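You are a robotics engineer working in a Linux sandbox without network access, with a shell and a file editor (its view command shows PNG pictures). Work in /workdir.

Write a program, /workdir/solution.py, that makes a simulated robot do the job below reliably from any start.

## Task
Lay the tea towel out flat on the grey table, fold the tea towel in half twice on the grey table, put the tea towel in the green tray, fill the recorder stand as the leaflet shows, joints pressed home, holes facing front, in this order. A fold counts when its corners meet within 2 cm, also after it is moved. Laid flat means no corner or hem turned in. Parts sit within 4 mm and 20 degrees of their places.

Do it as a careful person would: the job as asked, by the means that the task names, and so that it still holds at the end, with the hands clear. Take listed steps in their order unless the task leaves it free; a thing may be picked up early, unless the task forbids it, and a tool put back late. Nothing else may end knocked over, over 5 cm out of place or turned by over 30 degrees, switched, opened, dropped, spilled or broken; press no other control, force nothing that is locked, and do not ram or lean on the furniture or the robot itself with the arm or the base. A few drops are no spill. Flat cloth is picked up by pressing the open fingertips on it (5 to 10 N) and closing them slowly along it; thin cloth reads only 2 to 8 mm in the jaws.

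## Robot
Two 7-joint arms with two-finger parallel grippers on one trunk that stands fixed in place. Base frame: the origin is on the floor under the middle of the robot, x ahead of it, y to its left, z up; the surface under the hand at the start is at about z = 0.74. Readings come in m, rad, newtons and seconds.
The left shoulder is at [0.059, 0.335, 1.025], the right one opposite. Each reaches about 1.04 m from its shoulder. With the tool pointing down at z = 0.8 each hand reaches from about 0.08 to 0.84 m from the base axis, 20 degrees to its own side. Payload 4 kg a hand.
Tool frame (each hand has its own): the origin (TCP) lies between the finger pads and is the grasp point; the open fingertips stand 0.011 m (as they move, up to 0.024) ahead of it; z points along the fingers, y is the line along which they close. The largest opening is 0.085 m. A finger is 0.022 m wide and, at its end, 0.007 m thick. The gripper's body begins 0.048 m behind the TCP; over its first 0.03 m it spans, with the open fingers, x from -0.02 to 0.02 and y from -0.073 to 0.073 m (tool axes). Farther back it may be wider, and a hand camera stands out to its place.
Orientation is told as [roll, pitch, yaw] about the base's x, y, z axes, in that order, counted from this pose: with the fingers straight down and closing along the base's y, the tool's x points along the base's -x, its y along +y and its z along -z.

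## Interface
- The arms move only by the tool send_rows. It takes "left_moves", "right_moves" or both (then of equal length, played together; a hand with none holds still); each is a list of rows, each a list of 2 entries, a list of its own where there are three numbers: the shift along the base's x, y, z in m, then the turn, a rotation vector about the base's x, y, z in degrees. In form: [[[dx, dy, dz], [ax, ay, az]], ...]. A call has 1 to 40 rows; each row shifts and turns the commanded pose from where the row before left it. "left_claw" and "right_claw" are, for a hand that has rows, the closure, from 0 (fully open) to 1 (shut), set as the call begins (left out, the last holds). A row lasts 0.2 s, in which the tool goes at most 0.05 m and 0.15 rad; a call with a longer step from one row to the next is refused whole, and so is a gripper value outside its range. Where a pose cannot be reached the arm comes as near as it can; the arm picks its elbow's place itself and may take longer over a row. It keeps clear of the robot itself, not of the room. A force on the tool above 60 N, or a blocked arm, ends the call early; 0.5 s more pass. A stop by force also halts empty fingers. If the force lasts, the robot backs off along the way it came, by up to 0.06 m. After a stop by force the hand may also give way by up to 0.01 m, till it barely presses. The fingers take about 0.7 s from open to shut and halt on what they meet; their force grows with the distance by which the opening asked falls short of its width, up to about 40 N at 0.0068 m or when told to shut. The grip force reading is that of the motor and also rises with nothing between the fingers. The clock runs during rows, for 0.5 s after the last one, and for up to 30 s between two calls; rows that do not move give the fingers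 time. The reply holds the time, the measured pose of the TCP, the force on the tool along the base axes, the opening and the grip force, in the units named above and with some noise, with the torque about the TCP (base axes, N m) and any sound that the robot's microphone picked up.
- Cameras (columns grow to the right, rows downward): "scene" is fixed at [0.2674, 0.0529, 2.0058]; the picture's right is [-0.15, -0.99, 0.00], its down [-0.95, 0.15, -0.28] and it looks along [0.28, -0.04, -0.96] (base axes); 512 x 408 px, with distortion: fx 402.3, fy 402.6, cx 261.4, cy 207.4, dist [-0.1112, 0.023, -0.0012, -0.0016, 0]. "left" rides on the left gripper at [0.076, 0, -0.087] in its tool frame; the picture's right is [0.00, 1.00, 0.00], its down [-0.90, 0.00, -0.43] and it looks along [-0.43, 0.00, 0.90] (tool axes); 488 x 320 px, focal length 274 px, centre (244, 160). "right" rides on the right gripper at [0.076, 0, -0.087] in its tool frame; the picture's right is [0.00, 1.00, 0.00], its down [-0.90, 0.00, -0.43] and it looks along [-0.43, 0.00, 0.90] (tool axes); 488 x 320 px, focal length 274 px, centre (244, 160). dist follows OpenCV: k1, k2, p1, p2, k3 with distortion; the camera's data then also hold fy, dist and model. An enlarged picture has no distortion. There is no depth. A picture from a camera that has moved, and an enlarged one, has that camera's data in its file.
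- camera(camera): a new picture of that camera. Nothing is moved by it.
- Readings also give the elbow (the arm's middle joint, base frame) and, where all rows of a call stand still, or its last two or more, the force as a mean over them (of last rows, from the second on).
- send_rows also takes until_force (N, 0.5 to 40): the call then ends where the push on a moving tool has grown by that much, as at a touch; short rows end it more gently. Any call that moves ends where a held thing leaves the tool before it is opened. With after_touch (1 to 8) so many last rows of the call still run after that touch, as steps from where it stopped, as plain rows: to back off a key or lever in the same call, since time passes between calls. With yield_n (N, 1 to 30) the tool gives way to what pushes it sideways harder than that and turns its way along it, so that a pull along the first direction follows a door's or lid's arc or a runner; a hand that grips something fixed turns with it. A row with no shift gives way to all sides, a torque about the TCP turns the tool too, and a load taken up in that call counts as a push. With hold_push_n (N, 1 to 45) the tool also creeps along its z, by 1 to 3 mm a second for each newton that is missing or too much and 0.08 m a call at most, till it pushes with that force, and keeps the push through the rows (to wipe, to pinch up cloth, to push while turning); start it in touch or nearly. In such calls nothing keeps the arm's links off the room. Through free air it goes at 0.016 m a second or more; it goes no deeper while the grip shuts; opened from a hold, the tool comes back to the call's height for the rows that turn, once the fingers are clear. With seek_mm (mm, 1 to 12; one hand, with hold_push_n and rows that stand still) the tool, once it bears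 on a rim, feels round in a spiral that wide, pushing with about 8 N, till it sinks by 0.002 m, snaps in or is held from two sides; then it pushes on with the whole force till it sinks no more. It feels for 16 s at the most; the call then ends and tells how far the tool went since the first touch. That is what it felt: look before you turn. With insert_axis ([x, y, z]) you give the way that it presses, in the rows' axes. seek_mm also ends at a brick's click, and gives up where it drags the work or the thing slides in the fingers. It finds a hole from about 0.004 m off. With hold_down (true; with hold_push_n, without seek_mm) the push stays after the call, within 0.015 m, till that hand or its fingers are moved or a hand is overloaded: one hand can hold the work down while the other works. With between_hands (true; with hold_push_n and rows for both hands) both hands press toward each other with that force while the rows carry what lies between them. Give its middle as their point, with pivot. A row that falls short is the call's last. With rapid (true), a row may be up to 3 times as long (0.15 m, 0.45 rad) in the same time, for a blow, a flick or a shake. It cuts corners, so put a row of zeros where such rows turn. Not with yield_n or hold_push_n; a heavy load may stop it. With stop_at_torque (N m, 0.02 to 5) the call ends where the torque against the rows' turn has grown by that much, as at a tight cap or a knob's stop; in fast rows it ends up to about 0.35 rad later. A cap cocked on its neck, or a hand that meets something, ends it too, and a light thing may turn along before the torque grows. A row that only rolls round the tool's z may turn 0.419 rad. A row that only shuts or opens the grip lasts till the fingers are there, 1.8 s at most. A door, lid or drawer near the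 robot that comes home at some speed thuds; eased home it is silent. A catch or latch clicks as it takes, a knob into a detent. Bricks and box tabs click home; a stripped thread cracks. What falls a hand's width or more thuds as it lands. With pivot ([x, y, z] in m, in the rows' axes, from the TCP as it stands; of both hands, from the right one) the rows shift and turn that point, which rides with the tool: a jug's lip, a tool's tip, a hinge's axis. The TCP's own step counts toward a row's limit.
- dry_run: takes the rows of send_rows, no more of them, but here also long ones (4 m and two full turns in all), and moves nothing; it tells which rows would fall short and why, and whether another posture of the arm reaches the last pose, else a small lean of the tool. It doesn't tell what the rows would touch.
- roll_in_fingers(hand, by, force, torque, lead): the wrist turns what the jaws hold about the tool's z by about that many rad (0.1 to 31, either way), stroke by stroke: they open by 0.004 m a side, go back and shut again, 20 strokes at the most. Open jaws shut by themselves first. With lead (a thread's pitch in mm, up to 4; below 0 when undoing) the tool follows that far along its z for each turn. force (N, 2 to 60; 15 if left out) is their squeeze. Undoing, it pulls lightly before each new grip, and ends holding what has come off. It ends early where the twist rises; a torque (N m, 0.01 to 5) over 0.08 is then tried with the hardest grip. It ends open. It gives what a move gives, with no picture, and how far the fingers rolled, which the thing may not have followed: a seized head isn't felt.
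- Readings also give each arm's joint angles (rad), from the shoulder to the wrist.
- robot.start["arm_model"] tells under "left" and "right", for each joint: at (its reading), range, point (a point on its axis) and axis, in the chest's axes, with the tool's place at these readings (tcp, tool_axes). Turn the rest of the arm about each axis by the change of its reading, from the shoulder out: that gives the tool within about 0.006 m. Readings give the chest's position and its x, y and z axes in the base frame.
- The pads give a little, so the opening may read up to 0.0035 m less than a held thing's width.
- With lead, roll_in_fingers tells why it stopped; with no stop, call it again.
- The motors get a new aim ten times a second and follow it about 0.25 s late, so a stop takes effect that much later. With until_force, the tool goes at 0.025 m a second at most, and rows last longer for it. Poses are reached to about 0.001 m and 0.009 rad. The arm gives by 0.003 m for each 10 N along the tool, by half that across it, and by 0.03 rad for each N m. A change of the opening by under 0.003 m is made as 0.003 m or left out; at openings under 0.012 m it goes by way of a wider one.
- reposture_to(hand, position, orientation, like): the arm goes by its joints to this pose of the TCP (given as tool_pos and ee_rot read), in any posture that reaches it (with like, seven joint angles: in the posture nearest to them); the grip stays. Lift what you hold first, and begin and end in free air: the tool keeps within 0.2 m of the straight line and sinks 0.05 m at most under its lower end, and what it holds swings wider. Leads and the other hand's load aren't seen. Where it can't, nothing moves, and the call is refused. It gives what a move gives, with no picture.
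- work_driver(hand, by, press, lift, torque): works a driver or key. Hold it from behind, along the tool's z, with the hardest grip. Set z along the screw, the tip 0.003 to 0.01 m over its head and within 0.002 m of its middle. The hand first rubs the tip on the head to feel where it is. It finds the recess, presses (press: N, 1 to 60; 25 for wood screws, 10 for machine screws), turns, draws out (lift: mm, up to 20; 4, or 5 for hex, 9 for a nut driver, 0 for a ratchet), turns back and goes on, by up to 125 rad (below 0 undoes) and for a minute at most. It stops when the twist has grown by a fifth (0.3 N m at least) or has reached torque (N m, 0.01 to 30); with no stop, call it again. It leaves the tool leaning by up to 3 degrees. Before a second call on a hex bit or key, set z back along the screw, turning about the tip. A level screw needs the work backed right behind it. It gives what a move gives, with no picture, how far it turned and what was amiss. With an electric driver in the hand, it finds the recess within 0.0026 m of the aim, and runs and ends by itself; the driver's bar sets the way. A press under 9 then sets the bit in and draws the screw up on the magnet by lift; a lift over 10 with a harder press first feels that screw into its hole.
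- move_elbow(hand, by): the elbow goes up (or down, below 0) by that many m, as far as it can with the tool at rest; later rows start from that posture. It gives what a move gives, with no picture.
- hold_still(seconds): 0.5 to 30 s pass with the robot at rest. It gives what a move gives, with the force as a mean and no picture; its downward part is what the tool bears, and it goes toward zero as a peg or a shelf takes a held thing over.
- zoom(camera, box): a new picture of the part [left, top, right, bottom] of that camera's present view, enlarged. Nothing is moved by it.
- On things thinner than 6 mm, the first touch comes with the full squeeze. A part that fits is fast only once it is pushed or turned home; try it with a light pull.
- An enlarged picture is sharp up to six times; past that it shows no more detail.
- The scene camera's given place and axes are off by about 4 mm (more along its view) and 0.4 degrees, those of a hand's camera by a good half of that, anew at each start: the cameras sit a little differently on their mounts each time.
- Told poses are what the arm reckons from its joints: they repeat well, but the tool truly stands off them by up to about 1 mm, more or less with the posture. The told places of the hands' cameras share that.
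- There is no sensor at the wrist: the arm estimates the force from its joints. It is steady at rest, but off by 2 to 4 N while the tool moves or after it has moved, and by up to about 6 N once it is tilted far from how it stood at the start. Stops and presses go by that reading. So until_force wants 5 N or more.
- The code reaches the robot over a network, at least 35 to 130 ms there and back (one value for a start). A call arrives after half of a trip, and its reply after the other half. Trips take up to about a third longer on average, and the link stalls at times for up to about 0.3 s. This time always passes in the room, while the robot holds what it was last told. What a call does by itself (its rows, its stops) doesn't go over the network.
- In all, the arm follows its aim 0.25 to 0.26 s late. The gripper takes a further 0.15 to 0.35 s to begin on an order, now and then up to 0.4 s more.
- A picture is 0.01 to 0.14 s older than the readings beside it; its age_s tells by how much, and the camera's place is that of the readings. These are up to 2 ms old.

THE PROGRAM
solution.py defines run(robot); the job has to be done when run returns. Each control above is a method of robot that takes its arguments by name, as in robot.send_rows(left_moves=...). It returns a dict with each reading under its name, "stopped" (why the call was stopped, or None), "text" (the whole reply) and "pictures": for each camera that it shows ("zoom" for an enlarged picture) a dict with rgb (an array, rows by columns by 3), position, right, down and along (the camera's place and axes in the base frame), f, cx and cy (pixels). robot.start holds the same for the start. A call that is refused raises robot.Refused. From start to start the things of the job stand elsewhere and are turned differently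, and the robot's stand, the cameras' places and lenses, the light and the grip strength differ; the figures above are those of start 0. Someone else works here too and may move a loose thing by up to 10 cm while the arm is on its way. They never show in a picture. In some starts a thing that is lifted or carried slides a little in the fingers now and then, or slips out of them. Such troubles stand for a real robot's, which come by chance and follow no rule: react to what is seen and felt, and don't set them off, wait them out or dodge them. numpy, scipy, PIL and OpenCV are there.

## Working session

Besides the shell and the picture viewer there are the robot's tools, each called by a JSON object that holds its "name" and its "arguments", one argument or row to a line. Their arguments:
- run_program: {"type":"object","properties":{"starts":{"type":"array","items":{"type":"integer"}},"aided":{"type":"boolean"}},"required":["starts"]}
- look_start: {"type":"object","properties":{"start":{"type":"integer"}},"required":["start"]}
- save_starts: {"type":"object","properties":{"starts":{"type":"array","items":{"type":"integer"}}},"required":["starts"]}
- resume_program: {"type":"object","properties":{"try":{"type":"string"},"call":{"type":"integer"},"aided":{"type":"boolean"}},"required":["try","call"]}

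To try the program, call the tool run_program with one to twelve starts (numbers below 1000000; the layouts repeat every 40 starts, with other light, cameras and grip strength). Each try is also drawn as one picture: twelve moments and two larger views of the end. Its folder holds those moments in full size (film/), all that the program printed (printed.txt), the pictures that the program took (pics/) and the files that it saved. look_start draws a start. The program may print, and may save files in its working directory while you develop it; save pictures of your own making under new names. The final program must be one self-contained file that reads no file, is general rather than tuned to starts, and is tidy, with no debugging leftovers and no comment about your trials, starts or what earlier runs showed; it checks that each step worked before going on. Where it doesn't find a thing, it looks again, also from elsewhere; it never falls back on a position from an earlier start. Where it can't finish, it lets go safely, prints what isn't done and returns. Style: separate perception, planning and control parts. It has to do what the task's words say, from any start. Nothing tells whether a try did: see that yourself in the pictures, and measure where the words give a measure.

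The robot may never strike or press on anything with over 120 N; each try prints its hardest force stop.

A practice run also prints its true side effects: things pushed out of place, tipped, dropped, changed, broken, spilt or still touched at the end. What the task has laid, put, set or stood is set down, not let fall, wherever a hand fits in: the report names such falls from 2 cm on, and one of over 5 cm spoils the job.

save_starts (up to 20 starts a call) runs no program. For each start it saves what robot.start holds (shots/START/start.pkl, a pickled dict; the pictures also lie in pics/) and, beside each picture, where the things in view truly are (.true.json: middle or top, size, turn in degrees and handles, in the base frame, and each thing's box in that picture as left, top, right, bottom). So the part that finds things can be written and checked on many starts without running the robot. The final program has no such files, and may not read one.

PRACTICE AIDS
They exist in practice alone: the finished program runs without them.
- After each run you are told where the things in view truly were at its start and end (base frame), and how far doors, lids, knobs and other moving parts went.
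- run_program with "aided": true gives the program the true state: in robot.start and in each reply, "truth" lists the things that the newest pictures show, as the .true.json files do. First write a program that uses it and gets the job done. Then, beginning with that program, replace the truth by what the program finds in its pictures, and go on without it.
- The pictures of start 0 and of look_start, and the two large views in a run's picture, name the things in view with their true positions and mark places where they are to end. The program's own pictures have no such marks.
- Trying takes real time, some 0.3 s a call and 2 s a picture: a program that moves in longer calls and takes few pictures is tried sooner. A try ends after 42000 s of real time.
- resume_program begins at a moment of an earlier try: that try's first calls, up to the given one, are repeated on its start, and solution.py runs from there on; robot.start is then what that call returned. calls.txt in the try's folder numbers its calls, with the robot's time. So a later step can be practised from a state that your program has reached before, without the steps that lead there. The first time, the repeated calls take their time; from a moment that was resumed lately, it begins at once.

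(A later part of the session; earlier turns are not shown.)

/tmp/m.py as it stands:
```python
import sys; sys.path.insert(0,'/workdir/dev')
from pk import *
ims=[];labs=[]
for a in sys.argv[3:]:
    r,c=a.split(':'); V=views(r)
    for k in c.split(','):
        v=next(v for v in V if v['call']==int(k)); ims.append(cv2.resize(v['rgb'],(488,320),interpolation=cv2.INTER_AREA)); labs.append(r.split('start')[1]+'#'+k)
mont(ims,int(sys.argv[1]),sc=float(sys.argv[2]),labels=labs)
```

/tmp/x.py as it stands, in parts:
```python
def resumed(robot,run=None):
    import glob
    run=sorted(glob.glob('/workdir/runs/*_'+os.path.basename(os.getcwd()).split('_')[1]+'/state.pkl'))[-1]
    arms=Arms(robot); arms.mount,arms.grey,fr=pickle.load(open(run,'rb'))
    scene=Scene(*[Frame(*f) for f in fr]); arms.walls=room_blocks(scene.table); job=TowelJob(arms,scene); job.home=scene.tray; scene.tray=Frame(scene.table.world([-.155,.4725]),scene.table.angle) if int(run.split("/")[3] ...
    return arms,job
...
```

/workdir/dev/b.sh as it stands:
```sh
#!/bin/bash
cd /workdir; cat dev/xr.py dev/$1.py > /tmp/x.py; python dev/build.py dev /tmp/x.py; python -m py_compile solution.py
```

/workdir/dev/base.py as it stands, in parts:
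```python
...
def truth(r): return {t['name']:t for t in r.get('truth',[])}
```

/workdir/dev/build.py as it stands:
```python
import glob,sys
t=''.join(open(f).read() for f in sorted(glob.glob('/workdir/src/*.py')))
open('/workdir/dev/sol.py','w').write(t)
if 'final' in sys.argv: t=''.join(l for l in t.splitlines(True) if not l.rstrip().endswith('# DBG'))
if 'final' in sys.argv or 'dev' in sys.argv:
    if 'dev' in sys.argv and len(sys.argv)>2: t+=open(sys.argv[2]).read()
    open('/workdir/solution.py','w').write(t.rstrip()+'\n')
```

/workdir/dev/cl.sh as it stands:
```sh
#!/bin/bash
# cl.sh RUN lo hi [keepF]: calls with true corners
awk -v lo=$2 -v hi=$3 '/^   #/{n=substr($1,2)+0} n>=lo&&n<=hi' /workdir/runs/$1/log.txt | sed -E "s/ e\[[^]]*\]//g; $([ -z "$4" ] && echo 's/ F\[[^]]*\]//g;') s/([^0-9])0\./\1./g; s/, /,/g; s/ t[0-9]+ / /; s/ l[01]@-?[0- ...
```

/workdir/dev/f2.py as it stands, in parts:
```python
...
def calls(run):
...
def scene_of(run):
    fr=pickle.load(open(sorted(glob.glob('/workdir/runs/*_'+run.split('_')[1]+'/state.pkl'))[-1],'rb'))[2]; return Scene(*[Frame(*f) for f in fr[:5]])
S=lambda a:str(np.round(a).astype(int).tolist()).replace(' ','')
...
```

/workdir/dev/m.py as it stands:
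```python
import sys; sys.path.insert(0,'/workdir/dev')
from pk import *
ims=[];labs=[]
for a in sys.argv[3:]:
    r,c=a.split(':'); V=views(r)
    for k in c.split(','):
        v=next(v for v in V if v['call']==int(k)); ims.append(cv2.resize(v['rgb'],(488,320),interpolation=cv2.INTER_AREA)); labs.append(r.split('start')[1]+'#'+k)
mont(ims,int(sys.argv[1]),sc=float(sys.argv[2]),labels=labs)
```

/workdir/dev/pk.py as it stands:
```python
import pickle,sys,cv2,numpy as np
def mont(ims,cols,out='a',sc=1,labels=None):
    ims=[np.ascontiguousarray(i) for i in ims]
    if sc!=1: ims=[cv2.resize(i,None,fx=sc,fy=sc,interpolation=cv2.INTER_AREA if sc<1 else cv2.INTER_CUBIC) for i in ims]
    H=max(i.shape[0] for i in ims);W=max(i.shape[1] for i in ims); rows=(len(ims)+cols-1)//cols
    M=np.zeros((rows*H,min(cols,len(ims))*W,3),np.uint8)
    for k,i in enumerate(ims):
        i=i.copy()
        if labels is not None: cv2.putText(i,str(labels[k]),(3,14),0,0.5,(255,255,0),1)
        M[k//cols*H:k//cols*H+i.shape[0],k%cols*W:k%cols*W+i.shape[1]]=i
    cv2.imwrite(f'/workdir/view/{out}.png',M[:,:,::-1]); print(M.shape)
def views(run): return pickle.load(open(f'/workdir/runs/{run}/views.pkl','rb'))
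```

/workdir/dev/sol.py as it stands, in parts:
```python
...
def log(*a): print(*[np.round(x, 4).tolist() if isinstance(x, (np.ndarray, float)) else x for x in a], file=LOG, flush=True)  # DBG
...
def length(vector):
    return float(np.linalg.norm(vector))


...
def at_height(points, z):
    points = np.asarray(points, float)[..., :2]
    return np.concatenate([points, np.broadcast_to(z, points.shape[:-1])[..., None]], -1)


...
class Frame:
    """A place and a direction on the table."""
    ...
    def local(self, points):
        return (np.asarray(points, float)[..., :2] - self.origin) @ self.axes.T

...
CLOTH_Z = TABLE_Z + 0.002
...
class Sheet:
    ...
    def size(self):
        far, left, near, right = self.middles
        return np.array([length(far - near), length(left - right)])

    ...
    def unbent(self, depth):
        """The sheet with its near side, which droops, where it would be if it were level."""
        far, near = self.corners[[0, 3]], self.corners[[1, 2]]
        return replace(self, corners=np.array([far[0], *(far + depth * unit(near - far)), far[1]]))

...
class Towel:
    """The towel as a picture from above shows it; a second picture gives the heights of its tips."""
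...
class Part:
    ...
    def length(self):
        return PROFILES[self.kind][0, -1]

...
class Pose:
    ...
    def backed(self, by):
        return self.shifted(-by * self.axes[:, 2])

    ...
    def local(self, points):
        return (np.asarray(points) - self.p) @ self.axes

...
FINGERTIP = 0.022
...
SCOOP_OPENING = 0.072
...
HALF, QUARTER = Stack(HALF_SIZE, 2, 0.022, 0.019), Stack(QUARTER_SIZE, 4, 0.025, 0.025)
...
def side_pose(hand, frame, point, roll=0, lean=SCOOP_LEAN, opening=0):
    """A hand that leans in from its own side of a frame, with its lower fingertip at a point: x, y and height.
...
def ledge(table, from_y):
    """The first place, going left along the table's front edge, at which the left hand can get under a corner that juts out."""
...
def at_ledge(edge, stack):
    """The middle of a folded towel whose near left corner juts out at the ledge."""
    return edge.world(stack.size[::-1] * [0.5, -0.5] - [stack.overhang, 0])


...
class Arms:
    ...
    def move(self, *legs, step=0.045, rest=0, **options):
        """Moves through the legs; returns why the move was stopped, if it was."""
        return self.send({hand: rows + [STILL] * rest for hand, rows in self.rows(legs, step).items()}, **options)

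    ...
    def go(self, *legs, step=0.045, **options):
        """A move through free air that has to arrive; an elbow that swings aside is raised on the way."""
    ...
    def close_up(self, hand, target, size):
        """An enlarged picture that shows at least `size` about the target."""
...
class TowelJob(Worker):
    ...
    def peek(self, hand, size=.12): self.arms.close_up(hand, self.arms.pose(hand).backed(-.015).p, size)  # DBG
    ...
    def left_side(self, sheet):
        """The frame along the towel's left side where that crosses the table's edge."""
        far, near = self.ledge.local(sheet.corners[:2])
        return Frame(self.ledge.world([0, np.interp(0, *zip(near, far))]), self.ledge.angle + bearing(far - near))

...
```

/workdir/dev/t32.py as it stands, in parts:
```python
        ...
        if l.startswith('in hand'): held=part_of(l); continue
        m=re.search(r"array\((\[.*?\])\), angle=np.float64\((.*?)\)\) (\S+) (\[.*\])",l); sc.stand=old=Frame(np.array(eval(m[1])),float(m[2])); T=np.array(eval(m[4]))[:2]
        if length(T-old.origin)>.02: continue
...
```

```bash
cd /workdir/dev && cat f2.py | head -40; python f2.py 099; python f2.py 100
```

```text
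"""f2.py RUN...: fold-2 error budget in the table's axes (mm)"""
import sys,re,pickle,glob; sys.path.insert(0,'/workdir/dev')
from sol import *
def calls(run):
    L=open(f'/workdir/runs/{run}/log.txt').read().splitlines(); out=[]; P={};G={}
    for l in L:
        s=l.strip()
        if s.startswith('#'):
            n=int(s.split()[0][1:]); P=dict(P);G=dict(G); hs=''
            for h,p,y,ln,b,g in re.findall(r' ([lr])<(\[.*?\]) y(-?\d+) l(\d+)@(-?\d+)> F\[.*?\] g(-?[.\d]+)',s):
                P[h]=Pose(eval(p),float(y),float(ln)*heading(float(b))); G[h]=float(g); hs+=h
        elif s.startswith('C [['): out.append(dict(n=n,P=P,G=G,hs=hs,C=np.array(eval(s[2:])[:4],float)))
    return out
def scene_of(run):
    fr=pickle.load(open(sorted(glob.glob('/workdir/runs/*_'+run.split('_')[1]+'/state.pkl'))[-1],'rb'))[2]; return Scene(*[Frame(*f) for f in fr[:5]])
S=lambda a:str(np.round(a).astype(int).tolist()).replace(' ','')
if __name__=='__main__':
  for run in sorted(sum((glob.glob(f'/workdir/runs/{p}*') for p in sys.argv[1:]),[])):
    run=run.split('/')[-1]; K=calls(run); T=scene_of(run).table; loc=lambda d:np.r_[T.axes@d[:2],d[2:]]
    k=next((i for i,c in enumerate(K) if c['hs']=='lr' and length(c['P']['l'].lean)>38 and c['P']['l'].yaw>330 and c['P']['l'].p[2]<.79),None)
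    if k is None: continue
    a=max(i for i in range(k) if K[i]['G']['l']>.055 and K[i]['P']['l'].p[2]>.8); g=max(i for i in range(k) if K[i]['hs']=='l')
    tip=lambda c:c['P']['l'].backed(-FINGERTIP).p*1000-[0,0,740]
    A,Gr,E,R=K[a],K[g],K[k],K[k+3]
    am=next(l.split()[2:4] for l in open(f'/workdir/runs/{run}/log.txt') if l.startswith('NOTE aim'))
    print(run[9:],S(1000*np.array(am,float)),'z',S(A['C'][1:3,2]),'2-1',S(loc(A['C'][2]-A['C'][1])),'| held',*[S(loc(Gr['C'][i]-tip(Gr))) for i in (1,2)],'| end',*[S(loc(E['C'][i]-tip(E))) for i in (1,2,0)],'| rel',*[S(loc(R['C'][i]-tip(E))) for i in (1,2,0)])
105 [0,0] z [3,-13] 2-1 [2,2,-16] | held [5,2,3] [-12,10,9] | end [-7,3,2] [15,9,9] [15,18,-14] | rel [-5,13,-15] [12,15,-11] [15,18,-16]
106 [0,0] z [-10,-19] 2-1 [0,-1,-9] | held [0,4,6] [-8,11,10] | end [-3,6,5] [10,9,11] [21,15,-17] | rel [11,22,-18] [14,18,-11] [22,15,-17]
107 [0,0] z [-13,-19] 2-1 [-5,-3,-6] | held [-12,13,13] [-15,9,8] | end [8,14,13] [16,7,9] [10,18,-18] | rel [8,20,-16] [12,16,-15] [10,18,-17]
108 [0,0] z [1,-9] 2-1 [-2,0,-10] | held [-8,13,13] [-10,11,10] | end [4,13,12] [13,10,10] [13,9,-6] | rel [8,22,-10] [14,16,-6] [14,11,-9]
109 [0,0] z [-1,-9] 2-1 [-1,-2,-8] | held [-8,10,10] [-9,9,7] | end [4,11,11] [13,8,8] [14,17,-10] | rel [15,12,-15] [14,12,-11] [15,17,-17]
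111 [0,0] z [-10,-14] 2-1 [-2,-1,-4] | held [-11,11,11] [-11,10,9] | end [7,12,11] [15,9,9] [15,15,-16] | rel [16,13,-14] [16,12,-12] [16,15,-17]
113 [0,0] z [-12,-18] 2-1 [-2,1,-6] | held [-13,10,11] [-13,10,9] | end [11,10,11] [19,9,10] [20,17,-16] | rel [17,18,-15] [18,15,-13] [21,17,-16]
115 [0,0] z [-5,-16] 2-1 [0,0,-11] | held [5,7,9] [-4,12,12] | end [-7,10,9] [7,10,11] [15,15,-13] | rel [6,19,-17] [8,17,-12] [15,15,-17]
116 [0,0] z [-7,-17] 2-1 [5,0,-10] | held [-10,11,11] [-2,10,9] | end [6,12,11] [7,9,9] [15,16,-19] | rel [13,17,-17] [9,17,-10] [15,16,-18]
118 [0,0] z [-2,-9] 2-1 [-6,0,-7] | held [-3,10,10] [-9,11,9] | end [1,12,10] [14,10,10] [15,12,-10] | rel [12,10,-13] [13,14,-11] [15,13,-14]
119 [0,0] z [-11,-22] 2-1 [5,-2,-11] | held [-13,8,9] [-14,6,6] | end [10,10,9] [17,5,7] [18,14,-15] | rel [14,15,-16] [15,10,-13] [18,13,-16]
56 [0,0] z [-12,-15] 2-1 [1,-1,-3] | held [-6,7,5] [-8,11,7] | end [4,6,6] [12,9,9] [15,15,-15] | rel [18,17,-16] [17,14,-14] [15,14,-17]
160 [0,0] z [-3,-14] 2-1 [1,0,-11] | held [-1,1,2] [-10,9,9] | end [0,2,2] [13,8,10] [21,11,-13] | rel [7,10,-15] [17,12,-5] [21,11,-16]
162 [0,0] z [-1,-13] 2-1 [-2,-1,-12] | held [-3,11,12] [-8,13,12] | end [0,13,12] [12,11,12] [8,14,-19] | rel [1,20,-14] [10,20,-12] [8,15,-18]
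173 [0,0] z [3,-3] 2-1 [-3,1,-6] | held [-6,9,10] [-9,8,8] | end [3,10,9] [14,7,7] [17,12,-12] | rel [4,18,-13] [13,15,-14] [18,14,-16]
174 [0,0] z [1,-5] 2-1 [-2,0,-6] | held [-7,9,9] [-9,8,7] | end [4,10,10] [13,6,8] [9,15,-17] | rel [8,15,-9] [15,13,-11] [9,15,-16]
177 [0,0] z [2,-6] 2-1 [-4,0,-8] | held [-3,14,15] [-4,11,12] | end [-2,15,15] [6,10,12] [10,15,-11] | rel [5,23,-16] [7,17,-11] [10,16,-16]
182 [0,0] z [-7,-11] 2-1 [-5,0,-4] | held [-5,12,13] [-7,12,11] | end [1,13,12] [10,11,11] [21,16,-17] | rel [13,17,-15] [15,15,-14] [22,16,-17]
189 [0,0] z [-12,-24] 2-1 [5,-4,-12] | held [-13,12,14] [5,0,0] | end [9,13,15] [-2,-1,1] [10,18,-15] | rel [16,21,-15] [7,12,2] [10,18,-16]
190 [0,0] z [-4,-8] 2-1 [-3,-3,-4] | held [-2,12,12] [-8,9,8] | end [-2,12,12] [10,8,9] [18,15,-17] | rel [8,19,-15] [10,15,-14] [18,15,-17]
196 [0,0] z [-10,-21] 2-1 [0,-1,-11] | held [-6,9,10] [-8,9,8] | end [2,10,10] [11,7,8] [9,17,-18] | rel [5,17,-9] [10,13,-8] [8,17,-17]
197 [0,0] z [0,-5] 2-1 [-5,0,-5] | held [3,14,15] [-2,13,12] | end [-6,15,14] [5,12,12] [12,18,-14] | rel [0,23,-14] [3,21,-13] [12,18,-17]
199 [0,0] z [-13,-23] 2-1 [1,-2,-10] | held [-7,10,11] [-6,9,9] | end [4,11,11] [8,8,9] [17,15,-16] | rel [13,19,-16] [13,14,-13] [18,15,-16]
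```

```bash
cd /workdir; dev/cl.sh 100_start189 133 222 | awk '{k=$NF; if(k!=p) print; p=k}' | cut -c1-170; python - <<'E'
import sys; sys.path.insert(0,'/workdir/dev')
from pk import *
print([(v['call'],v['hand'][0]) for v in views('100_start189') if 110<v['call']<240]);print([(v['call'],v['hand'][0]) for v in views('099_start105') if 140<v['call']<290])
E
```

```text
 #133 r<[.5366,.0434,.7725] y267> g.0025  C [[371,330,3],[361,36,5],[362,34,1],[371,326,1],.764]
 #137 l<[.548,.1745,.7594] y177> g.0655 r<[.3046,.1064,.772] y177> g.0025  C [[593,274,3],[302,281,-12],[307,277,-24],[588,273,1],.763]
 #138 l<[.5463,.1737,.8182] y177> g.0655  C [[592,274,3],[302,281,-12],[307,277,-24],[588,273,1],.763]
 #142 l<[.3012,.254,.7488] y177 l45@-93> g.0724  C [[592,274,3],[299,281,-8],[306,271,-23],[588,273,1],.763]
 #144 l<[.3134,.2495,.7864] y177 l45@-93> g.0724  C [[592,274,3],[302,273,32],[319,266,14],[588,273,1],.772]
 #146 l<[.3133,.2597,.7822] y177 l45@-93> g.0544  C [[592,274,3],[301,274,30],[318,266,13],[588,273,1],.77]
 #147 l<[.3136,.267,.7788] y177 l45@-93> g.0371  C [[592,274,3],[302,273,31],[318,266,13],[588,273,1],.771]
 #148 l<[.3139,.2725,.7743] y177 l45@-93> g.0223  C [[592,274,3],[302,273,32],[318,265,13],[588,273,1],.772]
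 #149 l<[.3139,.2778,.7704] y177 l45@-93> g.0104  C [[592,274,3],[301,277,26],[318,264,12],[588,273,1],.766]
 #150 l<[.3151,.2806,.7669] y177 l45@-93> g.0032  C [[592,273,3],[302,278,25],[319,265,11],[588,273,1],.765]
 #152 l<[.5762,.2733,.7737] y356 l45@-92> g.0032 r<[.5625,.0815,.7777] y0 l40@88> g.0029  C [[587,275,3],[585,270,33],[574,257,19],[583,274,1],.773]
 #155 l<[.5772,.2725,.7807] y356 l45@-92> g.0166 r<[.5624,.0819,.7803] y0 l40@88> g.0155  C [[587,275,2],[590,269,29],[572,256,31],[583,274,1],.774]
 #156 l<[.5773,.2959,.7876] y357 l45@-92> g.0166 r<[.5611,.06,.7891] y0 l40@88> g.0155  C [[587,275,2],[593,278,3],[583,269,20],[583,274,1],.775]
 #163 l<[.5276,.1751,.7613] y136> g.0662  C [[587,274,2],[595,276,3],[582,268,20],[583,273,1],.775]
 #164 l<[.528,.1751,.7606] y136> g.0662 9.1  C [[587,274,2],[595,276,3],[582,268,20],[583,273,1],.776]
 #165 l<[.3908,.1555,.7602] y224> g.0673 9.1  C [[300,219,-5],[298,226,-5],[301,212,18],[301,214,-9],.775]
 #166 l<[.3882,.156,.795] y224> g.0659 the held thing left the tool; the commanded pose  C [[299,219,-7],[298,227,-7],[300,214,19],[301,215,-10],.776]
 #185 l<[.31,.192,.7878] y177 l52@-93> g.0724  C [[303,213,28],[303,222,35],[312,199,41],[313,207,19],.781]
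 #187 l<[.3103,.2019,.7829] y177 l50@-93> g.0544  C [[301,214,24],[300,224,30],[308,200,39],[311,209,17],.779]
 #188 l<[.3102,.2071,.7782] y177 l49@-93> g.0371  C [[300,214,23],[300,223,30],[307,200,40],[309,207,17],.78]
 #189 l<[.3112,.2126,.7738] y177 l47@-93> g.0223  C [[300,214,23],[300,223,31],[308,201,37],[309,208,17],.777]
 #190 l<[.3111,.2172,.7698] y177 l46@-94> g.0086  C [[300,214,23],[300,223,31],[302,216,34],[308,208,17],.776]
 #191 l<[.311,.2188,.7673] y177 l45@-93> g.004  C [[299,214,21],[299,223,30],[302,220,29],[308,209,15],.776]
 #198 r<[.3179,.1007,.7698] y87> g.0032 9.0  C [[299,214,21],[299,223,30],[302,219,29],[308,208,15],.776]
 #201 l<[.7386,.2067,.9891] y269 l81@-85> g.004 r<[.7238,.0802,.9907] y87 l32@-4> g.0022  C [[737,195,260],[736,210,260],[739,208,256],[738,190,250],1.002]
 #202 l<[.7673,.2047,.9887] y270 l81@-83> g.004 r<[.7519,.0788,.9903] y87 l36@-4> g.0014  C [[766,194,260],[765,208,260],[767,206,256],[767,188,250],1.001]
 #203 l<[.7671,.2049,.9891] y270 l81@-83> g.004 r<[.7514,.0792,.9905] y87 l36@-4> g.0014  C [[766,194,260],[764,208,260],[767,206,256],[767,188,250],1.002]
 #206 l<[.5616,.2061,.786] y177 l33@-93> g.004 r<[.5676,.089,.7867] y87> g.0014  C [[551,203,39],[550,210,50],[553,206,48],[559,199,32],.79]
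 #207 l<[.5625,.2113,.7815] y177 l33@-93> g.0252 r<[.5607,.0887,.7872] y87> g.0248  C [[551,215,28],[551,223,39],[550,206,43],[553,210,19],.783]
 #208 l<[.5648,.2545,.8486] y177 l33@-93> g.0248 r<[.5596,.0892,.8671] y87> g.0248  C [[546,219,6],[546,234,6],[544,214,21],[549,212,5],.769]
 #218 l<[.7397,.2312,.7693] y135> g.0 11  C [[546,219,6],[546,234,6],[544,215,21],[549,212,5],.769]
 #219 l<[.7373,.2318,.8215] y136> g.0  C [[547,219,6],[546,234,6],[544,215,21],[549,212,5],.769]
 #221 l<[.5674,.2122,.7791] y225> g.0  C [[547,219,6],[546,234,6],[544,217,19],[549,212,5],.769]
 #222 l<[.5441,.2323,.7796] y225> g.0  C [[547,219,6],[546,234,6],[544,215,20],[549,212,5],.769]
[(112, 'l'), (122, 'l'), (123, 'r'), (140, 'l'), (143, 'l'), (145, 'l'), (151, 'l'), (153, 'l'), (154, 'r'), (161, 'l'), (168, 'l'), (179, 'l'), (181, 'l'), (184, 'l'), (186, 'l'), (192, 'l'), (200, 'r'), (205, 's'), (212, 'l'), (214, 'l'), (226, 'l'), (229, 'l'), (237, 'l')]
[(148, 'l'), (149, 'r'), (166, 'l'), (169, 'l'), (171, 'l'), (177, 'l'), (179, 'l'), (180, 'r'), (190, 'l'), (200, 'l'), (208, 'l'), (210, 'l'), (219, 'l'), (222, 'l'), (224, 'l'), (230, 'l'), (238, 'r'), (246, 'r'), (251, 's'), (258, 'l'), (260, 'l'), (272, 'l'), (275, 'l'), (283, 'l')]
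```

```bash
cd /workdir; python dev/m.py 4 .8 100_start189:143,151,161,237 099_start105:169,177,190,283; dev/cl.sh 099_start105 160 283 | awk '{k=$NF; if(k!=p) print; p=k}' | sed -E 's/ r<[^>]*> g[.0-9]+//' | cut -c1-130 | sed -n '2,4p;9,14p;19,30p'
```

```text
(512, 1560, 3)
 #161 l<[.4559,.2924,.8159] y186> g.066  C [[484,397,5],[191,358,3],[193,360,-13],[484,398,1],.763]
 #170 l<[.2114,.3369,.7881] y187 l55@-83> g.072  C [[484,397,5],[226,342,37],[212,341,33],[484,398,1],.777]
 #172 l<[.2108,.3448,.7823] y187 l52@-83> g.054  C [[484,397,5],[221,345,39],[209,343,31],[484,398,1],.779]
 #178 l<[.4701,.3942,.7756] y365 l46@-84> g.0023  C [[485,398,6],[464,381,22],[486,389,29],[485,399,1],.772]
 #181 l<[.4701,.3943,.7802] y365 l45@-83> g.0156  C [[485,398,6],[464,383,19],[485,391,26],[485,399,1],.77]
 #182 l<[.4675,.4181,.7878] y365 l45@-83> g.0156  C [[485,398,4],[465,391,5],[482,395,9],[485,399,1],.761]
 #193  C [[485,398,4],[464,390,5],[481,396,10],[485,399,1],.761]
 #194 9.7  C [[485,399,4],[464,391,5],[482,397,10],[485,400,1],.761]
 #195 9.7  C [[201,370,-1],[208,349,2],[202,363,6],[207,370,-13],.76]
 #216  C [[197,369,-3],[205,350,1],[196,364,10],[205,369,-14],.759]
 #221 l<[.1994,.342,.7497] y186 l52@-84> g.072  C [[197,369,-2],[205,350,1],[196,364,11],[204,368,-14],.759]
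 #223 l<[.2118,.3371,.7884] y187 l54@-84> g.072  C [[209,361,30],[216,352,24],[201,360,34],[210,358,26],.774]
 #225 l<[.2113,.3455,.7831] y187 l52@-83> g.054  C [[207,362,28],[215,354,23],[199,359,31],[208,359,24],.771]
 #226 l<[.2105,.3518,.7781] y186 l50@-83> g.0372  C [[206,360,27],[215,353,23],[200,359,32],[207,357,23],.772]
 #227 l<[.2097,.3571,.7736] y186 l49@-84> g.022  C [[206,360,28],[215,353,23],[200,359,32],[208,358,24],.772]
 #228 l<[.2092,.3612,.7701] y186 l48@-84> g.01  C [[206,361,26],[215,353,23],[199,360,30],[207,358,23],.772]
 #229 l<[.2093,.3627,.7668] y187 l47@-83> g.0044  C [[206,362,25],[215,355,19],[199,360,28],[207,359,21],.77]
 #231  C [[206,362,25],[215,355,19],[199,361,28],[207,359,21],.77]
 #242 8  C [[206,362,25],[215,355,19],[199,360,28],[207,359,21],.77]
 #244 8  C [[206,362,25],[215,355,19],[199,360,28],[207,358,21],.77]
 #245  C [[206,361,25],[215,355,19],[199,360,28],[207,358,21],.77]
```

View /workdir/view/a.png

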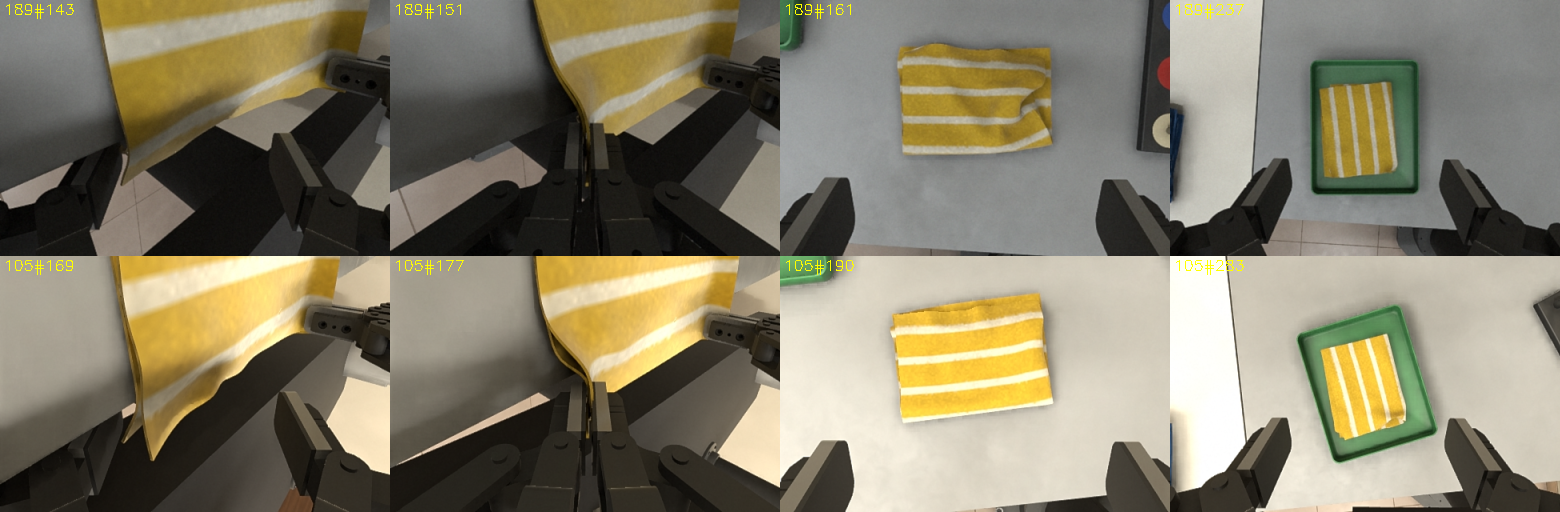

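```bash
cd /workdir; cat > dev/f20.py <<'E'
"""f20.py PREFIX: half scoop in ledge axes: tips before / under / lifted / shut (x from the table edge, y rel. to start, z)"""
from f2 import *
for run in sorted(sum((glob.glob(f'/workdir/runs/{p}*') for p in sys.argv[1:]),[])):
    run=run.split('/')[-1]; K=calls(run); T=scene_of(run).table
    k=next((i for i,c in enumerate(K) if c['hs']=='lr' and length(c['P']['l'].lean)>38 and c['P']['l'].yaw>330 and c['P']['l'].p[2]<.79),None)
    if k is None: continue
    a=max(i for i in range(k) if K[i]['G']['l']>.055 and K[i]['P']['l'].p[2]>.8); g=max(i for i in range(k) if K[i]['hs']=='l')
    f=max(i for i in range(a) if length(K[i]['C'][0]-K[i]['C'][3])>380 and K[i]['P']['l'].p[2]>.9)
    y0=T.local(K[a]['C'][1]/1000)[1]
    E=lambda c:np.r_[(T.local(c/1000)+[.32,-y0])*1000,c[2]]
    tip=K[g]['P']['l'].backed(-FINGERTIP).p*1000-[0,0,740]
    q=lambda C:max(length(a-b) for a in C for b in C)
    print(run[9:],'curl',S(K[f]['C'][:,2]),'c1',*[S(E(K[i]['C'][1])[[0,2]]) for i in (a,a+2,g)],'c2',*[S(E(K[i]['C'][2])[[0,2]]) for i in (a,a+2,g)],'tip',S(E(tip)[:2]),'ln',int(length(K[a+2]['P']['l'].lean)),'Q',int(q(K[k+3]['C'])))
E
cd dev; python f20.py 099 100
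```

```text
105 curl [1,9,1,14] c1 [-26,3] [6,37] [-3,13] c2 [-24,-13] [-8,33] [-20,19] tip [-8,-13] ln 54 Q 21
106 curl [1,9,1,6] c1 [-22,-10] [-6,37] [-8,18] c2 [-22,-19] [-8,33] [-16,22] tip [-8,-15] ln 45 Q 12
107 curl [1,1,1,5] c1 [-16,-13] [-10,38] [-20,24] c2 [-21,-19] [-9,31] [-23,19] tip [-8,-21] ln 53 Q 7
108 curl [6,2,4,1] c1 [-21,1] [-9,33] [-16,25] c2 [-23,-9] [-9,29] [-18,22] tip [-8,-15] ln 44 Q 12
109 curl [1,3,4,1] c1 [-23,-1] [-9,34] [-15,21] c2 [-24,-9] [-9,29] [-16,18] tip [-7,-12] ln 45 Q 8
111 curl [1,1,2,2] c1 [-22,-10] [-5,37] [-20,23] c2 [-24,-14] [-6,34] [-20,21] tip [-9,-15] ln 52 Q 7
113 curl [1,3,1,7] c1 [-21,-12] [-9,34] [-21,22] c2 [-23,-18] [-9,32] [-21,20] tip [-8,-14] ln 50 Q 5
115 curl [3,7,10,5] c1 [-23,-5] [-2,35] [-3,20] c2 [-23,-16] [-5,32] [-12,23] tip [-8,-14] ln 45 Q 9
116 curl [1,3,5,1] c1 [-21,-7] [-9,36] [-18,21] c2 [-16,-17] [-3,26] [-10,19] tip [-8,-14] ln 53 Q 10
118 curl [6,5,1,8] c1 [-19,-2] [-4,32] [-11,21] c2 [-25,-9] [-7,32] [-17,20] tip [-8,-13] ln 44 Q 7
119 curl [2,4,3,1] c1 [-21,-11] [-7,36] [-20,20] c2 [-16,-22] [-7,29] [-21,17] tip [-7,-15] ln 50 Q 6
56 curl [1,4,1,2] c1 [-24,-12] [-8,38] [-14,16] c2 [-24,-15] [-7,31] [-16,18] tip [-8,-12] ln 60 Q 5
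160 curl [4,12,1,19] c1 [-26,-3] [-4,36] [-9,13] c2 [-25,-14] [-5,32] [-17,20] tip [-8,-13] ln 45 Q 14
162 curl [1,5,5,10] c1 [-20,-1] [0,30] [-11,23] c2 [-21,-13] [-7,29] [-16,23] tip [-8,-16] ln 48 Q 10
173 curl [11,2,1,9] c1 [-21,3] [-5,32] [-15,21] c2 [-24,-3] [-6,30] [-18,19] tip [-9,-12] ln 51 Q 14
174 curl [1,3,1,7] c1 [-19,1] [-7,33] [-15,20] c2 [-21,-5] [-8,28] [-17,18] tip [-8,-13] ln 45 Q 10
177 curl [5,5,4,8] c1 [-19,2] [-5,34] [-11,26] c2 [-23,-6] [-5,27] [-12,23] tip [-8,-16] ln 45 Q 8
182 curl [1,1,1,6] c1 [-20,-7] [-1,36] [-12,24] c2 [-25,-11] [-2,33] [-14,22] tip [-8,-16] ln 54 Q 9
189 curl [1,3,1,6] c1 [-20,-12] [-20,32] [-20,25] c2 [-15,-24] [-3,14] [-3,11] tip [-7,-15] ln 44 Q 21
190 curl [1,1,1,5] c1 [-21,-4] [-2,36] [-10,23] c2 [-24,-8] [-6,29] [-16,19] tip [-8,-15] ln 44 Q 11
196 curl [1,3,2,5] c1 [-20,-10] [-5,36] [-14,21] c2 [-20,-21] [-6,31] [-16,19] tip [-8,-14] ln 53 Q 13
197 curl [1,1,1,15] c1 [-20,0] [-1,30] [-6,26] c2 [-25,-5] [-3,30] [-11,23] tip [-8,-16] ln 44 Q 12
199 curl [1,8,1,2] c1 [-22,-13] [-9,37] [-15,22] c2 [-21,-23] [-7,31] [-14,20] tip [-8,-15] ln 50 Q 6
```

```bash
cd /workdir; cat dev/xr.py dev/x3.py; ls -t dev/*.py | head -30 | tr '\n' ' '; sed -n '138,141p' runs/100_start189/calls.txt | cut -c1-150; grep "NOTE ledge" runs/099_start105/log.txt runs/100_start189/log.txt runs/099_start115/log.txt runs/100_start197/log.txt
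```

```text
def resumed(robot,run=None):
    import glob
    run=sorted(glob.glob('/workdir/runs/*_'+os.path.basename(os.getcwd()).split('_')[1]+'/state.pkl'))[-1]
    arms=Arms(robot); arms.mount,arms.grey,fr=pickle.load(open(run,'rb'))
    scene=Scene(*[Frame(*f) for f in fr]); arms.walls=room_blocks(scene.table); job=TowelJob(arms,scene); job.home=scene.tray; scene.tray=Frame(scene.table.world([-.155,.4725]),scene.table.angle) if int(run.split("/")[3][:3])<77 else tray_berth(scene.table)
    return arms,job
def run(robot):
    try: test(robot)
    except Exception:
        import traceback; log(traceback.format_exc())
    finally: pickle.dump(KEEP,open('views.pkl','wb'))


def run(robot):
    try:
        arms=Arms(robot); scene=survey(arms)
        pickle.dump((arms.mount,arms.grey,[(f.origin,f.angle) for f in (scene.table,scene.tray,scene.leaflet,scene.stand,scene.board)]),open('state.pkl','wb'))
        job=TowelJob(arms,scene); log('lane',job.lane); TowelJob.fold_into_tray.__defaults__=(1,)
        arms.watch=1; log('NOTE',job.run())
    except Exception:
        import traceback; log(traceback.format_exc())
    finally: pickle.dump(KEEP,open('views.pkl','wb'))
dev/f20.py dev/sol.py dev/final_19a.py dev/f19.py dev/f18.py dev/rp.py dev/t35.py dev/t36.py dev/x20.py dev/f17.py dev/f16.py dev/f2.py dev/tq.py dev/chk.py dev/f15.py dev/f14.py dev/f13.py dev/f12.py dev/f11.py dev/f10.py dev/f9.py dev/f8.py dev/f7.py dev/f6.py dev/lay.py dev/t34.py dev/t19.py dev/f5.py dev/f4.py dev/f3.py 138 300.5 s send_rows
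139 305.7 s send_rows
140 305.8 s zoom
141 311.4 s send_rows
runs/099_start105/log.txt:NOTE ledge [[272, 3], [-24, 1], [-28, -193], [268, -190]] CALLS 166
runs/099_start105/log.txt:NOTE ledge [[179, 0], [-19, 2], [-24, -145], [174, -148]] CALLS 210
runs/099_start105/log.txt:NOTE ledge [[175, -1], [-23, 1], [-27, -145], [171, -148]] CALLS 219
runs/100_start189/log.txt:NOTE ledge [[271, 4], [-25, -2], [-28, -193], [268, -194]] CALLS 140
runs/100_start189/log.txt:NOTE ledge [[175, -13], [-23, -5], [-22, -151], [176, -139]] CALLS 181
runs/099_start115/log.txt:NOTE ledge [[272, 5], [-24, -3], [-24, -196], [272, -192]] CALLS 178
runs/099_start115/log.txt:NOTE ledge [[178, -4], [-20, -3], [-25, -150], [173, -151]] CALLS 216
runs/099_start115/log.txt:NOTE ledge [[176, -3], [-22, -2], [-27, -149], [171, -149]] CALLS 223
runs/100_start197/log.txt:NOTE ledge [[266, 2], [-30, -3], [-28, -195], [269, -192]] CALLS 213
runs/100_start197/log.txt:NOTE ledge [[275, 3], [-21, 0], [-24, -193], [272, -190]] CALLS 220
runs/100_start197/log.txt:NOTE ledge [[175, -3], [-23, -3], [-26, -150], [172, -148]] CALLS 264
```

```bash
cd /workdir; cat > dev/x21.py <<'E'


def at_half_ledge(robot):
    arms,job=resumed(robot)
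    job.ledge = ledge(job.scene.table, max(job.lane_y + 0.08, 0.22))
    place = Frame(at_ledge(job.ledge, HALF), job.ledge.angle - 90)
    picture=arms.close_up('left',at_height(place.origin, CLOTH_Z),HALF.size.max()+.07)
    sheet=Towel([picture], Frame(place.origin, job.lane.angle)).sheet().unbent(1.015 * HALF.size[1])
    return arms,job,Frame(job.left_side(sheet).origin, job.ledge.angle)
def test(robot):
    arms,job,edge=at_half_ledge(robot)
    P=lambda p,o=SCOOP_OPENING:{'left':side_pose('left',edge,np.array(p)/1000,opening=o)}
    def tell(p):
        C=np.array(arms.truth['tea towel']['own_corners'])[1:3]; log('AT',p,(1000*np.c_[edge.local(C),C[:,2]-.74]).round().astype(int).tolist())
    arms.go({'left': side_pose('left', edge, (0.1, 0.04, 0.2))}, P((-20,18,50)), opening=SCOOP_OPENING); tell(0)
    for way in ([(-20,-19,-28),(-20,-19,-10),(-20,-19,9),(-14,-19,9)],
                [(-20,-19,-28),(-26,-19,-5),(-26,-19,20),(-14,-19,20),(-14,-19,9)],
                [(-20,-14,-28),(-20,-14,9),(-20,-19,9),(-8,-19,9)]):
        arms.move(P((-20,18,-28)),step=.015); tell(0)
        for p in way: arms.move(P(p),step=.008); tell(p)
        job.peek('left')
        arms.move(*map(P,way[::-1]),P((-20,18,-28)),step=.01)
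    tell(0)
E
dev/b.sh x21
```

```text
(no output)
```

{"name": "resume_program", "arguments": {
  "try": "100_start189",
  "call": 139,
  "aided": true
}}

```text
start 189: the program ran to its end; ended at 341 s after 24 calls; force stops 0; side effects: drying towel is still touched; picture: runs/101_start189/film.png
truly, at the start (base frame, m): tea towel middle [0.66, 0.038, 0.756], its own corners [[0.544, 0.014, 0.781], [0.626, 0.038, 0.741], [0.81, -0.045, 0.756], [0.673, 0.183, 0.742]], 33% lying open; grey table top [0.632, 0.046, 0.74], turned -93.0 degrees; towel tray top [0.545, 0.413, 0.744], turned -89.0 degrees; recorder stand middle [0.588, -0.085, 0.765], turned -95.0 degrees; cleaning rod middle [0.658, -0.298, 0.855], turned -100.0 degrees; cream foot joint middle [0.478, -0.203, 0.781], turned -100.0 degrees; red foot joint middle [0.402, -0.258, 0.781], turned -100.0 degrees; blue foot joint middle [0.415, -0.191, 0.781], turned -100.0 degrees; cream middle joint middle [0.528, -0.281, 0.835], turned -100.0 degrees; cream head joint middle [0.604, -0.226, 0.811], turned -100.0 degrees; red middle joint middle [0.591, -0.293, 0.835], turned -100.0 degrees; red head joint middle [0.541, -0.214, 0.811], turned -100.0 degrees; blue middle joint middle [0.666, -0.237, 0.835], turned -100.0 degrees; blue head joint middle [0.438, -0.253, 0.766], turned -115.0 degrees; drying board middle [0.534, -0.248, 0.759], turned -100.0 degrees; green tray middle [0.545, 0.413, 0.755], turned -89.0 degrees
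truly, at the end (base frame, m): tea towel middle [0.439, 0.185, 0.741], its own corners [[0.592, 0.274, 0.743], [0.299, 0.28, 0.734], [0.299, 0.272, 0.726], [0.588, 0.273, 0.741]], 49% lying open; grey table top [0.632, 0.046, 0.74], turned -93.0 degrees; towel tray top [0.73, 0.515, 0.744], turned -93.0 degrees; recorder stand middle [0.588, -0.085, 0.765], turned -95.0 degrees; cleaning rod middle [0.658, -0.298, 0.855], turned -100.0 degrees; cream foot joint middle [0.478, -0.203, 0.781], turned -100.0 degrees; blue foot joint middle [0.415, -0.191, 0.781], turned -100.0 degrees; cream head joint middle [0.604, -0.226, 0.811], turned -100.0 degrees; red middle joint middle [0.591, -0.293, 0.835], turned -100.0 degrees; red head joint middle [0.541, -0.214, 0.811], turned -100.0 degrees; blue middle joint middle [0.666, -0.237, 0.835], turned -100.0 degrees; blue head joint middle [0.438, -0.253, 0.766], turned -115.0 degrees; drying board middle [0.534, -0.248, 0.759], turned -100.0 degrees
```

```bash
cd /workdir; R=$(ls runs | tail -1); echo $R; grep -v "^   #" runs/$R/log.txt; python dev/m.py 3 1 $R:$(python - <<E
import sys; sys.path.insert(0,'/workdir/dev')
from pk import *
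print(','.join(str(v['call']) for v in views('$R')[1:]))
E
)
```

```text
101_start189
AT 0 [[-20, -2, -12], [-15, -6, -24]]
AT 0 [[-20, -2, -12], [-15, -6, -24]]
AT (-20, -19, -28) [[-23, -2, -5], [-15, -16, -23]]
AT (-20, -19, -10) [[-24, -4, 18], [-15, -15, -4]]
AT (-20, -19, 9) [[-13, -13, 39], [-16, -16, 15]]
AT (-14, -19, 9) [[-16, -14, 38], [-9, -14, 15]]
AT 0 [[-21, -2, -12], [-9, -10, -25]]
AT (-20, -19, -28) [[-22, -2, -9], [-9, -16, -23]]
AT (-26, -19, -5) [[-22, -6, 23], [-15, -16, 0]]
AT (-26, -19, 20) [[-16, -15, 33], [-20, -18, 30]]
AT (-14, -19, 20) [[5, -22, 37], [0, -20, 32]]
AT (-14, -19, 9) [[1, -27, 33], [2, -20, 21]]
AT 0 [[-23, -4, -7], [-23, -13, -16]]
AT (-20, -14, -28) [[-23, -4, -7], [-23, -13, -16]]
AT (-20, -14, 9) [[-22, -13, 23], [-27, -17, 15]]
AT (-20, -19, 9) [[-19, -21, 26], [-25, -23, 14]]
AT (-8, -19, 9) [[4, -30, 35], [-3, -26, 27]]
AT 0 [[-23, -3, -6], [-23, -11, -14]]
(320, 1464, 3)
```

View /workdir/view/a.png

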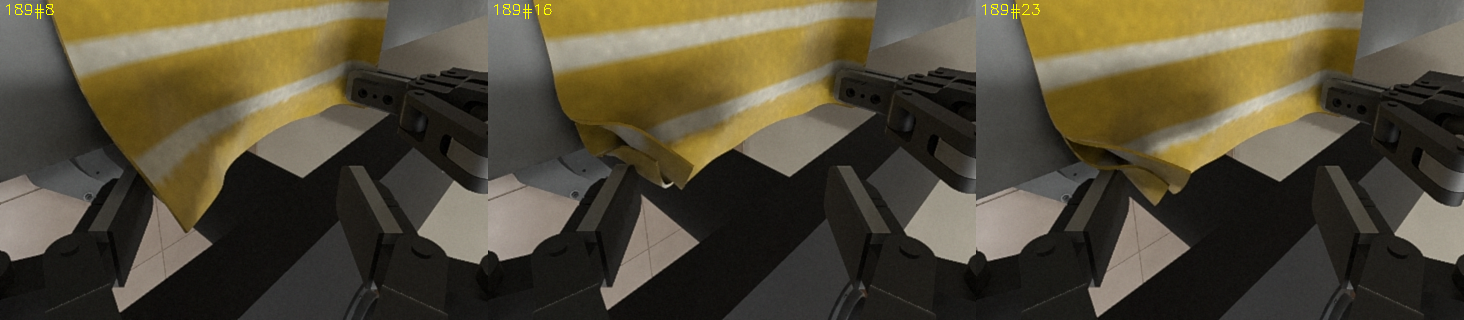

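```bash
cd /workdir; grep -h TROUBLE runs/100_start{160,173,174,179,182,197}/log.txt | cut -c1-140 | uniq -c; n=$(grep -n "FIT ('head', 'blue')" runs/100_start182/log.txt | head -1 | cut -d: -f1); tail -n +$n runs/100_start182/log.txt | grep -v elbow | sed -E 's/([^0-9])0\./\1./g; s/, /,/g; s/np.float64//g; s/ t[0-9]+ / /; s/ +/ /g; s/ e\[[^]]*\]//g; s/(\.[0-9]{3})[0-9]+/\1/g; s/array//g' | cut -c1-210 | head -60
```

```text
      2 TROUBLE its holes do not face front
      3 TROUBLE it has been moved
      1 TROUBLE the towel does not lie flat
      1 TROUBLE it is not where it was seen
      1 TROUBLE it is not on its seat
      1 TROUBLE stopped in row 6 (right hand): the held thing left the tool; the commanded pose is now the measured one
      1 TROUBLE stopped in row 5 (right hand): the held thing left the tool; the commanded pose is now the measured one
     10 TROUBLE there is no room to take it
      1 TROUBLE its holes do not face front
      1 TROUBLE it has been moved
FIT ('head','blue')
 #439 r<[.353,-.300,.899] y290 l15@-70> F[.3,.2,1.8] g.084 
inspect [blue head [.382,-.362,.763] tilt 93.7@-129 front None] 1.03 ('T',[.383,-.362,.763],93,-140.0)
 #441 r<[.334,-.396,.903] y61 l8@32> F[.9,.5,1.5] g.084 
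 #444 r<[.332,-.405,.903] y40 l10@41> F[.0,.7,.5] g.084 
inspect [blue head [.382,-.362,.763] tilt 93.3@-129 front None] 1.03 ('T',[.383,-.362,.763],93,-140.0)
plan Transfer(take=<[.367,-.386,.782] y51 l11@123>,put=<[.378,.067,.776] y195 l0@105>,opening=(.039),target=[blue head [.352,.060,.755] tilt 90.0@15 front None],room=.013,seats=False)
 #446 r<[.366,-.385,.857] y51 l11@124> F[.0,-.7,1.5] g.04 
hover 1.03 [blue head [.381,-.362,.763] tilt 93.2@-129 front None] ('T',[.383,-.362,.763],93,-140.0)
 #448 r<[.367,-.386,.782] y51 l11@123> F[.0,.3,1.3] g.04 12 
 #449 r<[.367,-.386,.782] y51 l10@122> F[.0,.3,.6] g.031 
 #450 r<[.367,-.386,.827] y51 l10@122> F[.0,-.6,-1.0] g.031 
 #451 r<[.357,.061,.832] y195 l0@105> F[.8,.2,1.8] g.031 
 #452 r<[.378,.067,.789] y195 l0@139> F[.0,.0,2.3] g.031 
 #453 r<[.377,.067,.789] y195 l0@139> F[.3,-.2,1.7] g.031 
 #454 r<[.378,.067,.776] y195 l0@150> F[-.3,.9,2.4] g.031 6 the force on the tool changed by as much as was a
 #455 r<[.378,.067,.776] y195 l0@150> F[-.3,1.1,1.7] g.049 
 #456 r<[.378,.067,.816] y195 l0@150> F[.0,.8,.6] g.049 
 #457 r<[.378,.067,.816] y195 l0@150> F[.1,.8,.8] g.049 
 #458 r<[.377,.068,.892] y195 l0@136> F[.6,-.4,.4] g.049 
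FIT ('head','blue')
 #459 r<[.336,-.018,.928] y75 l9@77> F[.3,1.3,-.1] g.085 
inspect [blue head [.350,.064,.756] tilt 90.1@16 front None] 1.03 ('T',[.35,.066,.755],89,18.0)
 #461 r<[.426,.085,.891] y195 l15@-166> F[.5,-.3,1.7] g.085 
inspect [blue head [.350,.065,.755] tilt 89.5@16 front None] 1.03 ('T',[.35,.066,.755],89,18.0)
plan Transfer(take=<[.363,.068,.766] y196 l39@-164>,put=<[.432,.093,.814] y156 l50@-24>,opening=(.039),target=[blue head [.442,.089,.801] tilt .0@0 front None],room=.014,seats=False)
 #463 r<[.363,.068,.841] y196 l39@-164> F[.4,.2,1.6] g.039 
hover 1.03 [blue head [.350,.065,.755] tilt 89.5@16 front None] ('T',[.35,.066,.755],89,18.0)
 #465 r<[.362,.068,.766] y196 l39@-164> F[1.0,.5,2.4] g.039 12 
 #466 r<[.362,.068,.766] y196 l39@-164> F[1.0,.3,2.7] g.026 
 #467 r<[.363,.068,.811] y196 l40@-164> F[.7,.2,-1.0] g.026 
 #468 r<[.369,.073,.87] y191 l30@-156> F[.2,-.5,1.4] g.0 thud the held thing left the tool; the commanded pose 
TROUBLE stopped in row 5 (right hand): the held thing left the tool; the commanded pose is now the measured one
 #469 r<[.369,.073,.929] y191 l30@-156> F[1.6,-.3,1.8] g.0 
FIT ('head','blue')
 #470 r<[.362,-.007,1.049] y224 l14@-169> F[2.4,.6,1.5] g.085 
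 #473 r<[.344,-.250,1.049] y325 l4@-30> F[.9,1.0,1.1] g.085 
 #475 r<[.471,-.212,1.048] y250 l5@-113> F[-.8,-.8,1.0] g.085 
 #477 r<[.463,-.394,1.056] y110 l1@-83> F[-.6,1.6,.6] g.085 
 #479 r<[.344,-.374,1.048] y35 l5@37> F[2.0,-.3,1.6] g.085 
mount [.054,1.241,4.809,.148,.123,-.029] 778 277 2232
board score 1.717
 find blue head [.072,.046,.046,.03] [blue head [.461,-.096,.817] tilt .0@-4 front None]
 find red head [.992,.992,.340,.273] [red head [.436,-.277,.810] tilt .2@-128 front None]
 find cream head [.785,.785,.295,.261] [cream head [.500,-.281,.811] tilt .3@-121 front None]
 #481 r<[.364,-.007,1.083] y318 l4@-35> F[.2,-.4,.0] g.085 
 #482 r<[.365,.002,1.083] y325 l4@-36> F[.8,-.3,.2] g.085 
 #484 r<[.503,.023,1.091] y250 l1@70> F[.1,.0,1.0] g.085 
 #486 r<[.509,-.149,1.092] y138 l4@108> F[-.3,.7,1.2] g.085 
 #489 r<[.511,-.192,1.084] y110 l5@111> F[.5,.0,1.6] g.085 
 #491 r<[.345,-.106,1.082] y375 l4@13> F[.6,-.7,.7] g.085 
 find blue head [.800,.548,.392,.106] [blue head [.372,-.048,.755] tilt 89.5@20 front None]
 #493 r<[.420,-.163,.985] y110 l15@110> F[-1.0,-.2,1.0] g.085 
 #494 r<[.420,-.163,.951] y110 l15@110> F[-.9,.0,1.0] g.085 
inspect [blue head [.371,-.049,.755] tilt 89.7@20 front None] .135 ('T',[.371,-.048,.756],90,-160.0)
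 #496 r<[.473,.031,.951] y219 l14@-141> F[1.1,-.2,2.1] g.085 
inspect [blue head [.372,-.048,.755] tilt 89.5@20 front None] 1.007 ('T',[.371,-.048,.756],90,-160.0)
TROUBLE there is no room to take it
 #498 r<[.473,.032,1.012] y219 l14@-141> F[1.0,.1,1.5] g.085 
FIT ('head','blue')
```

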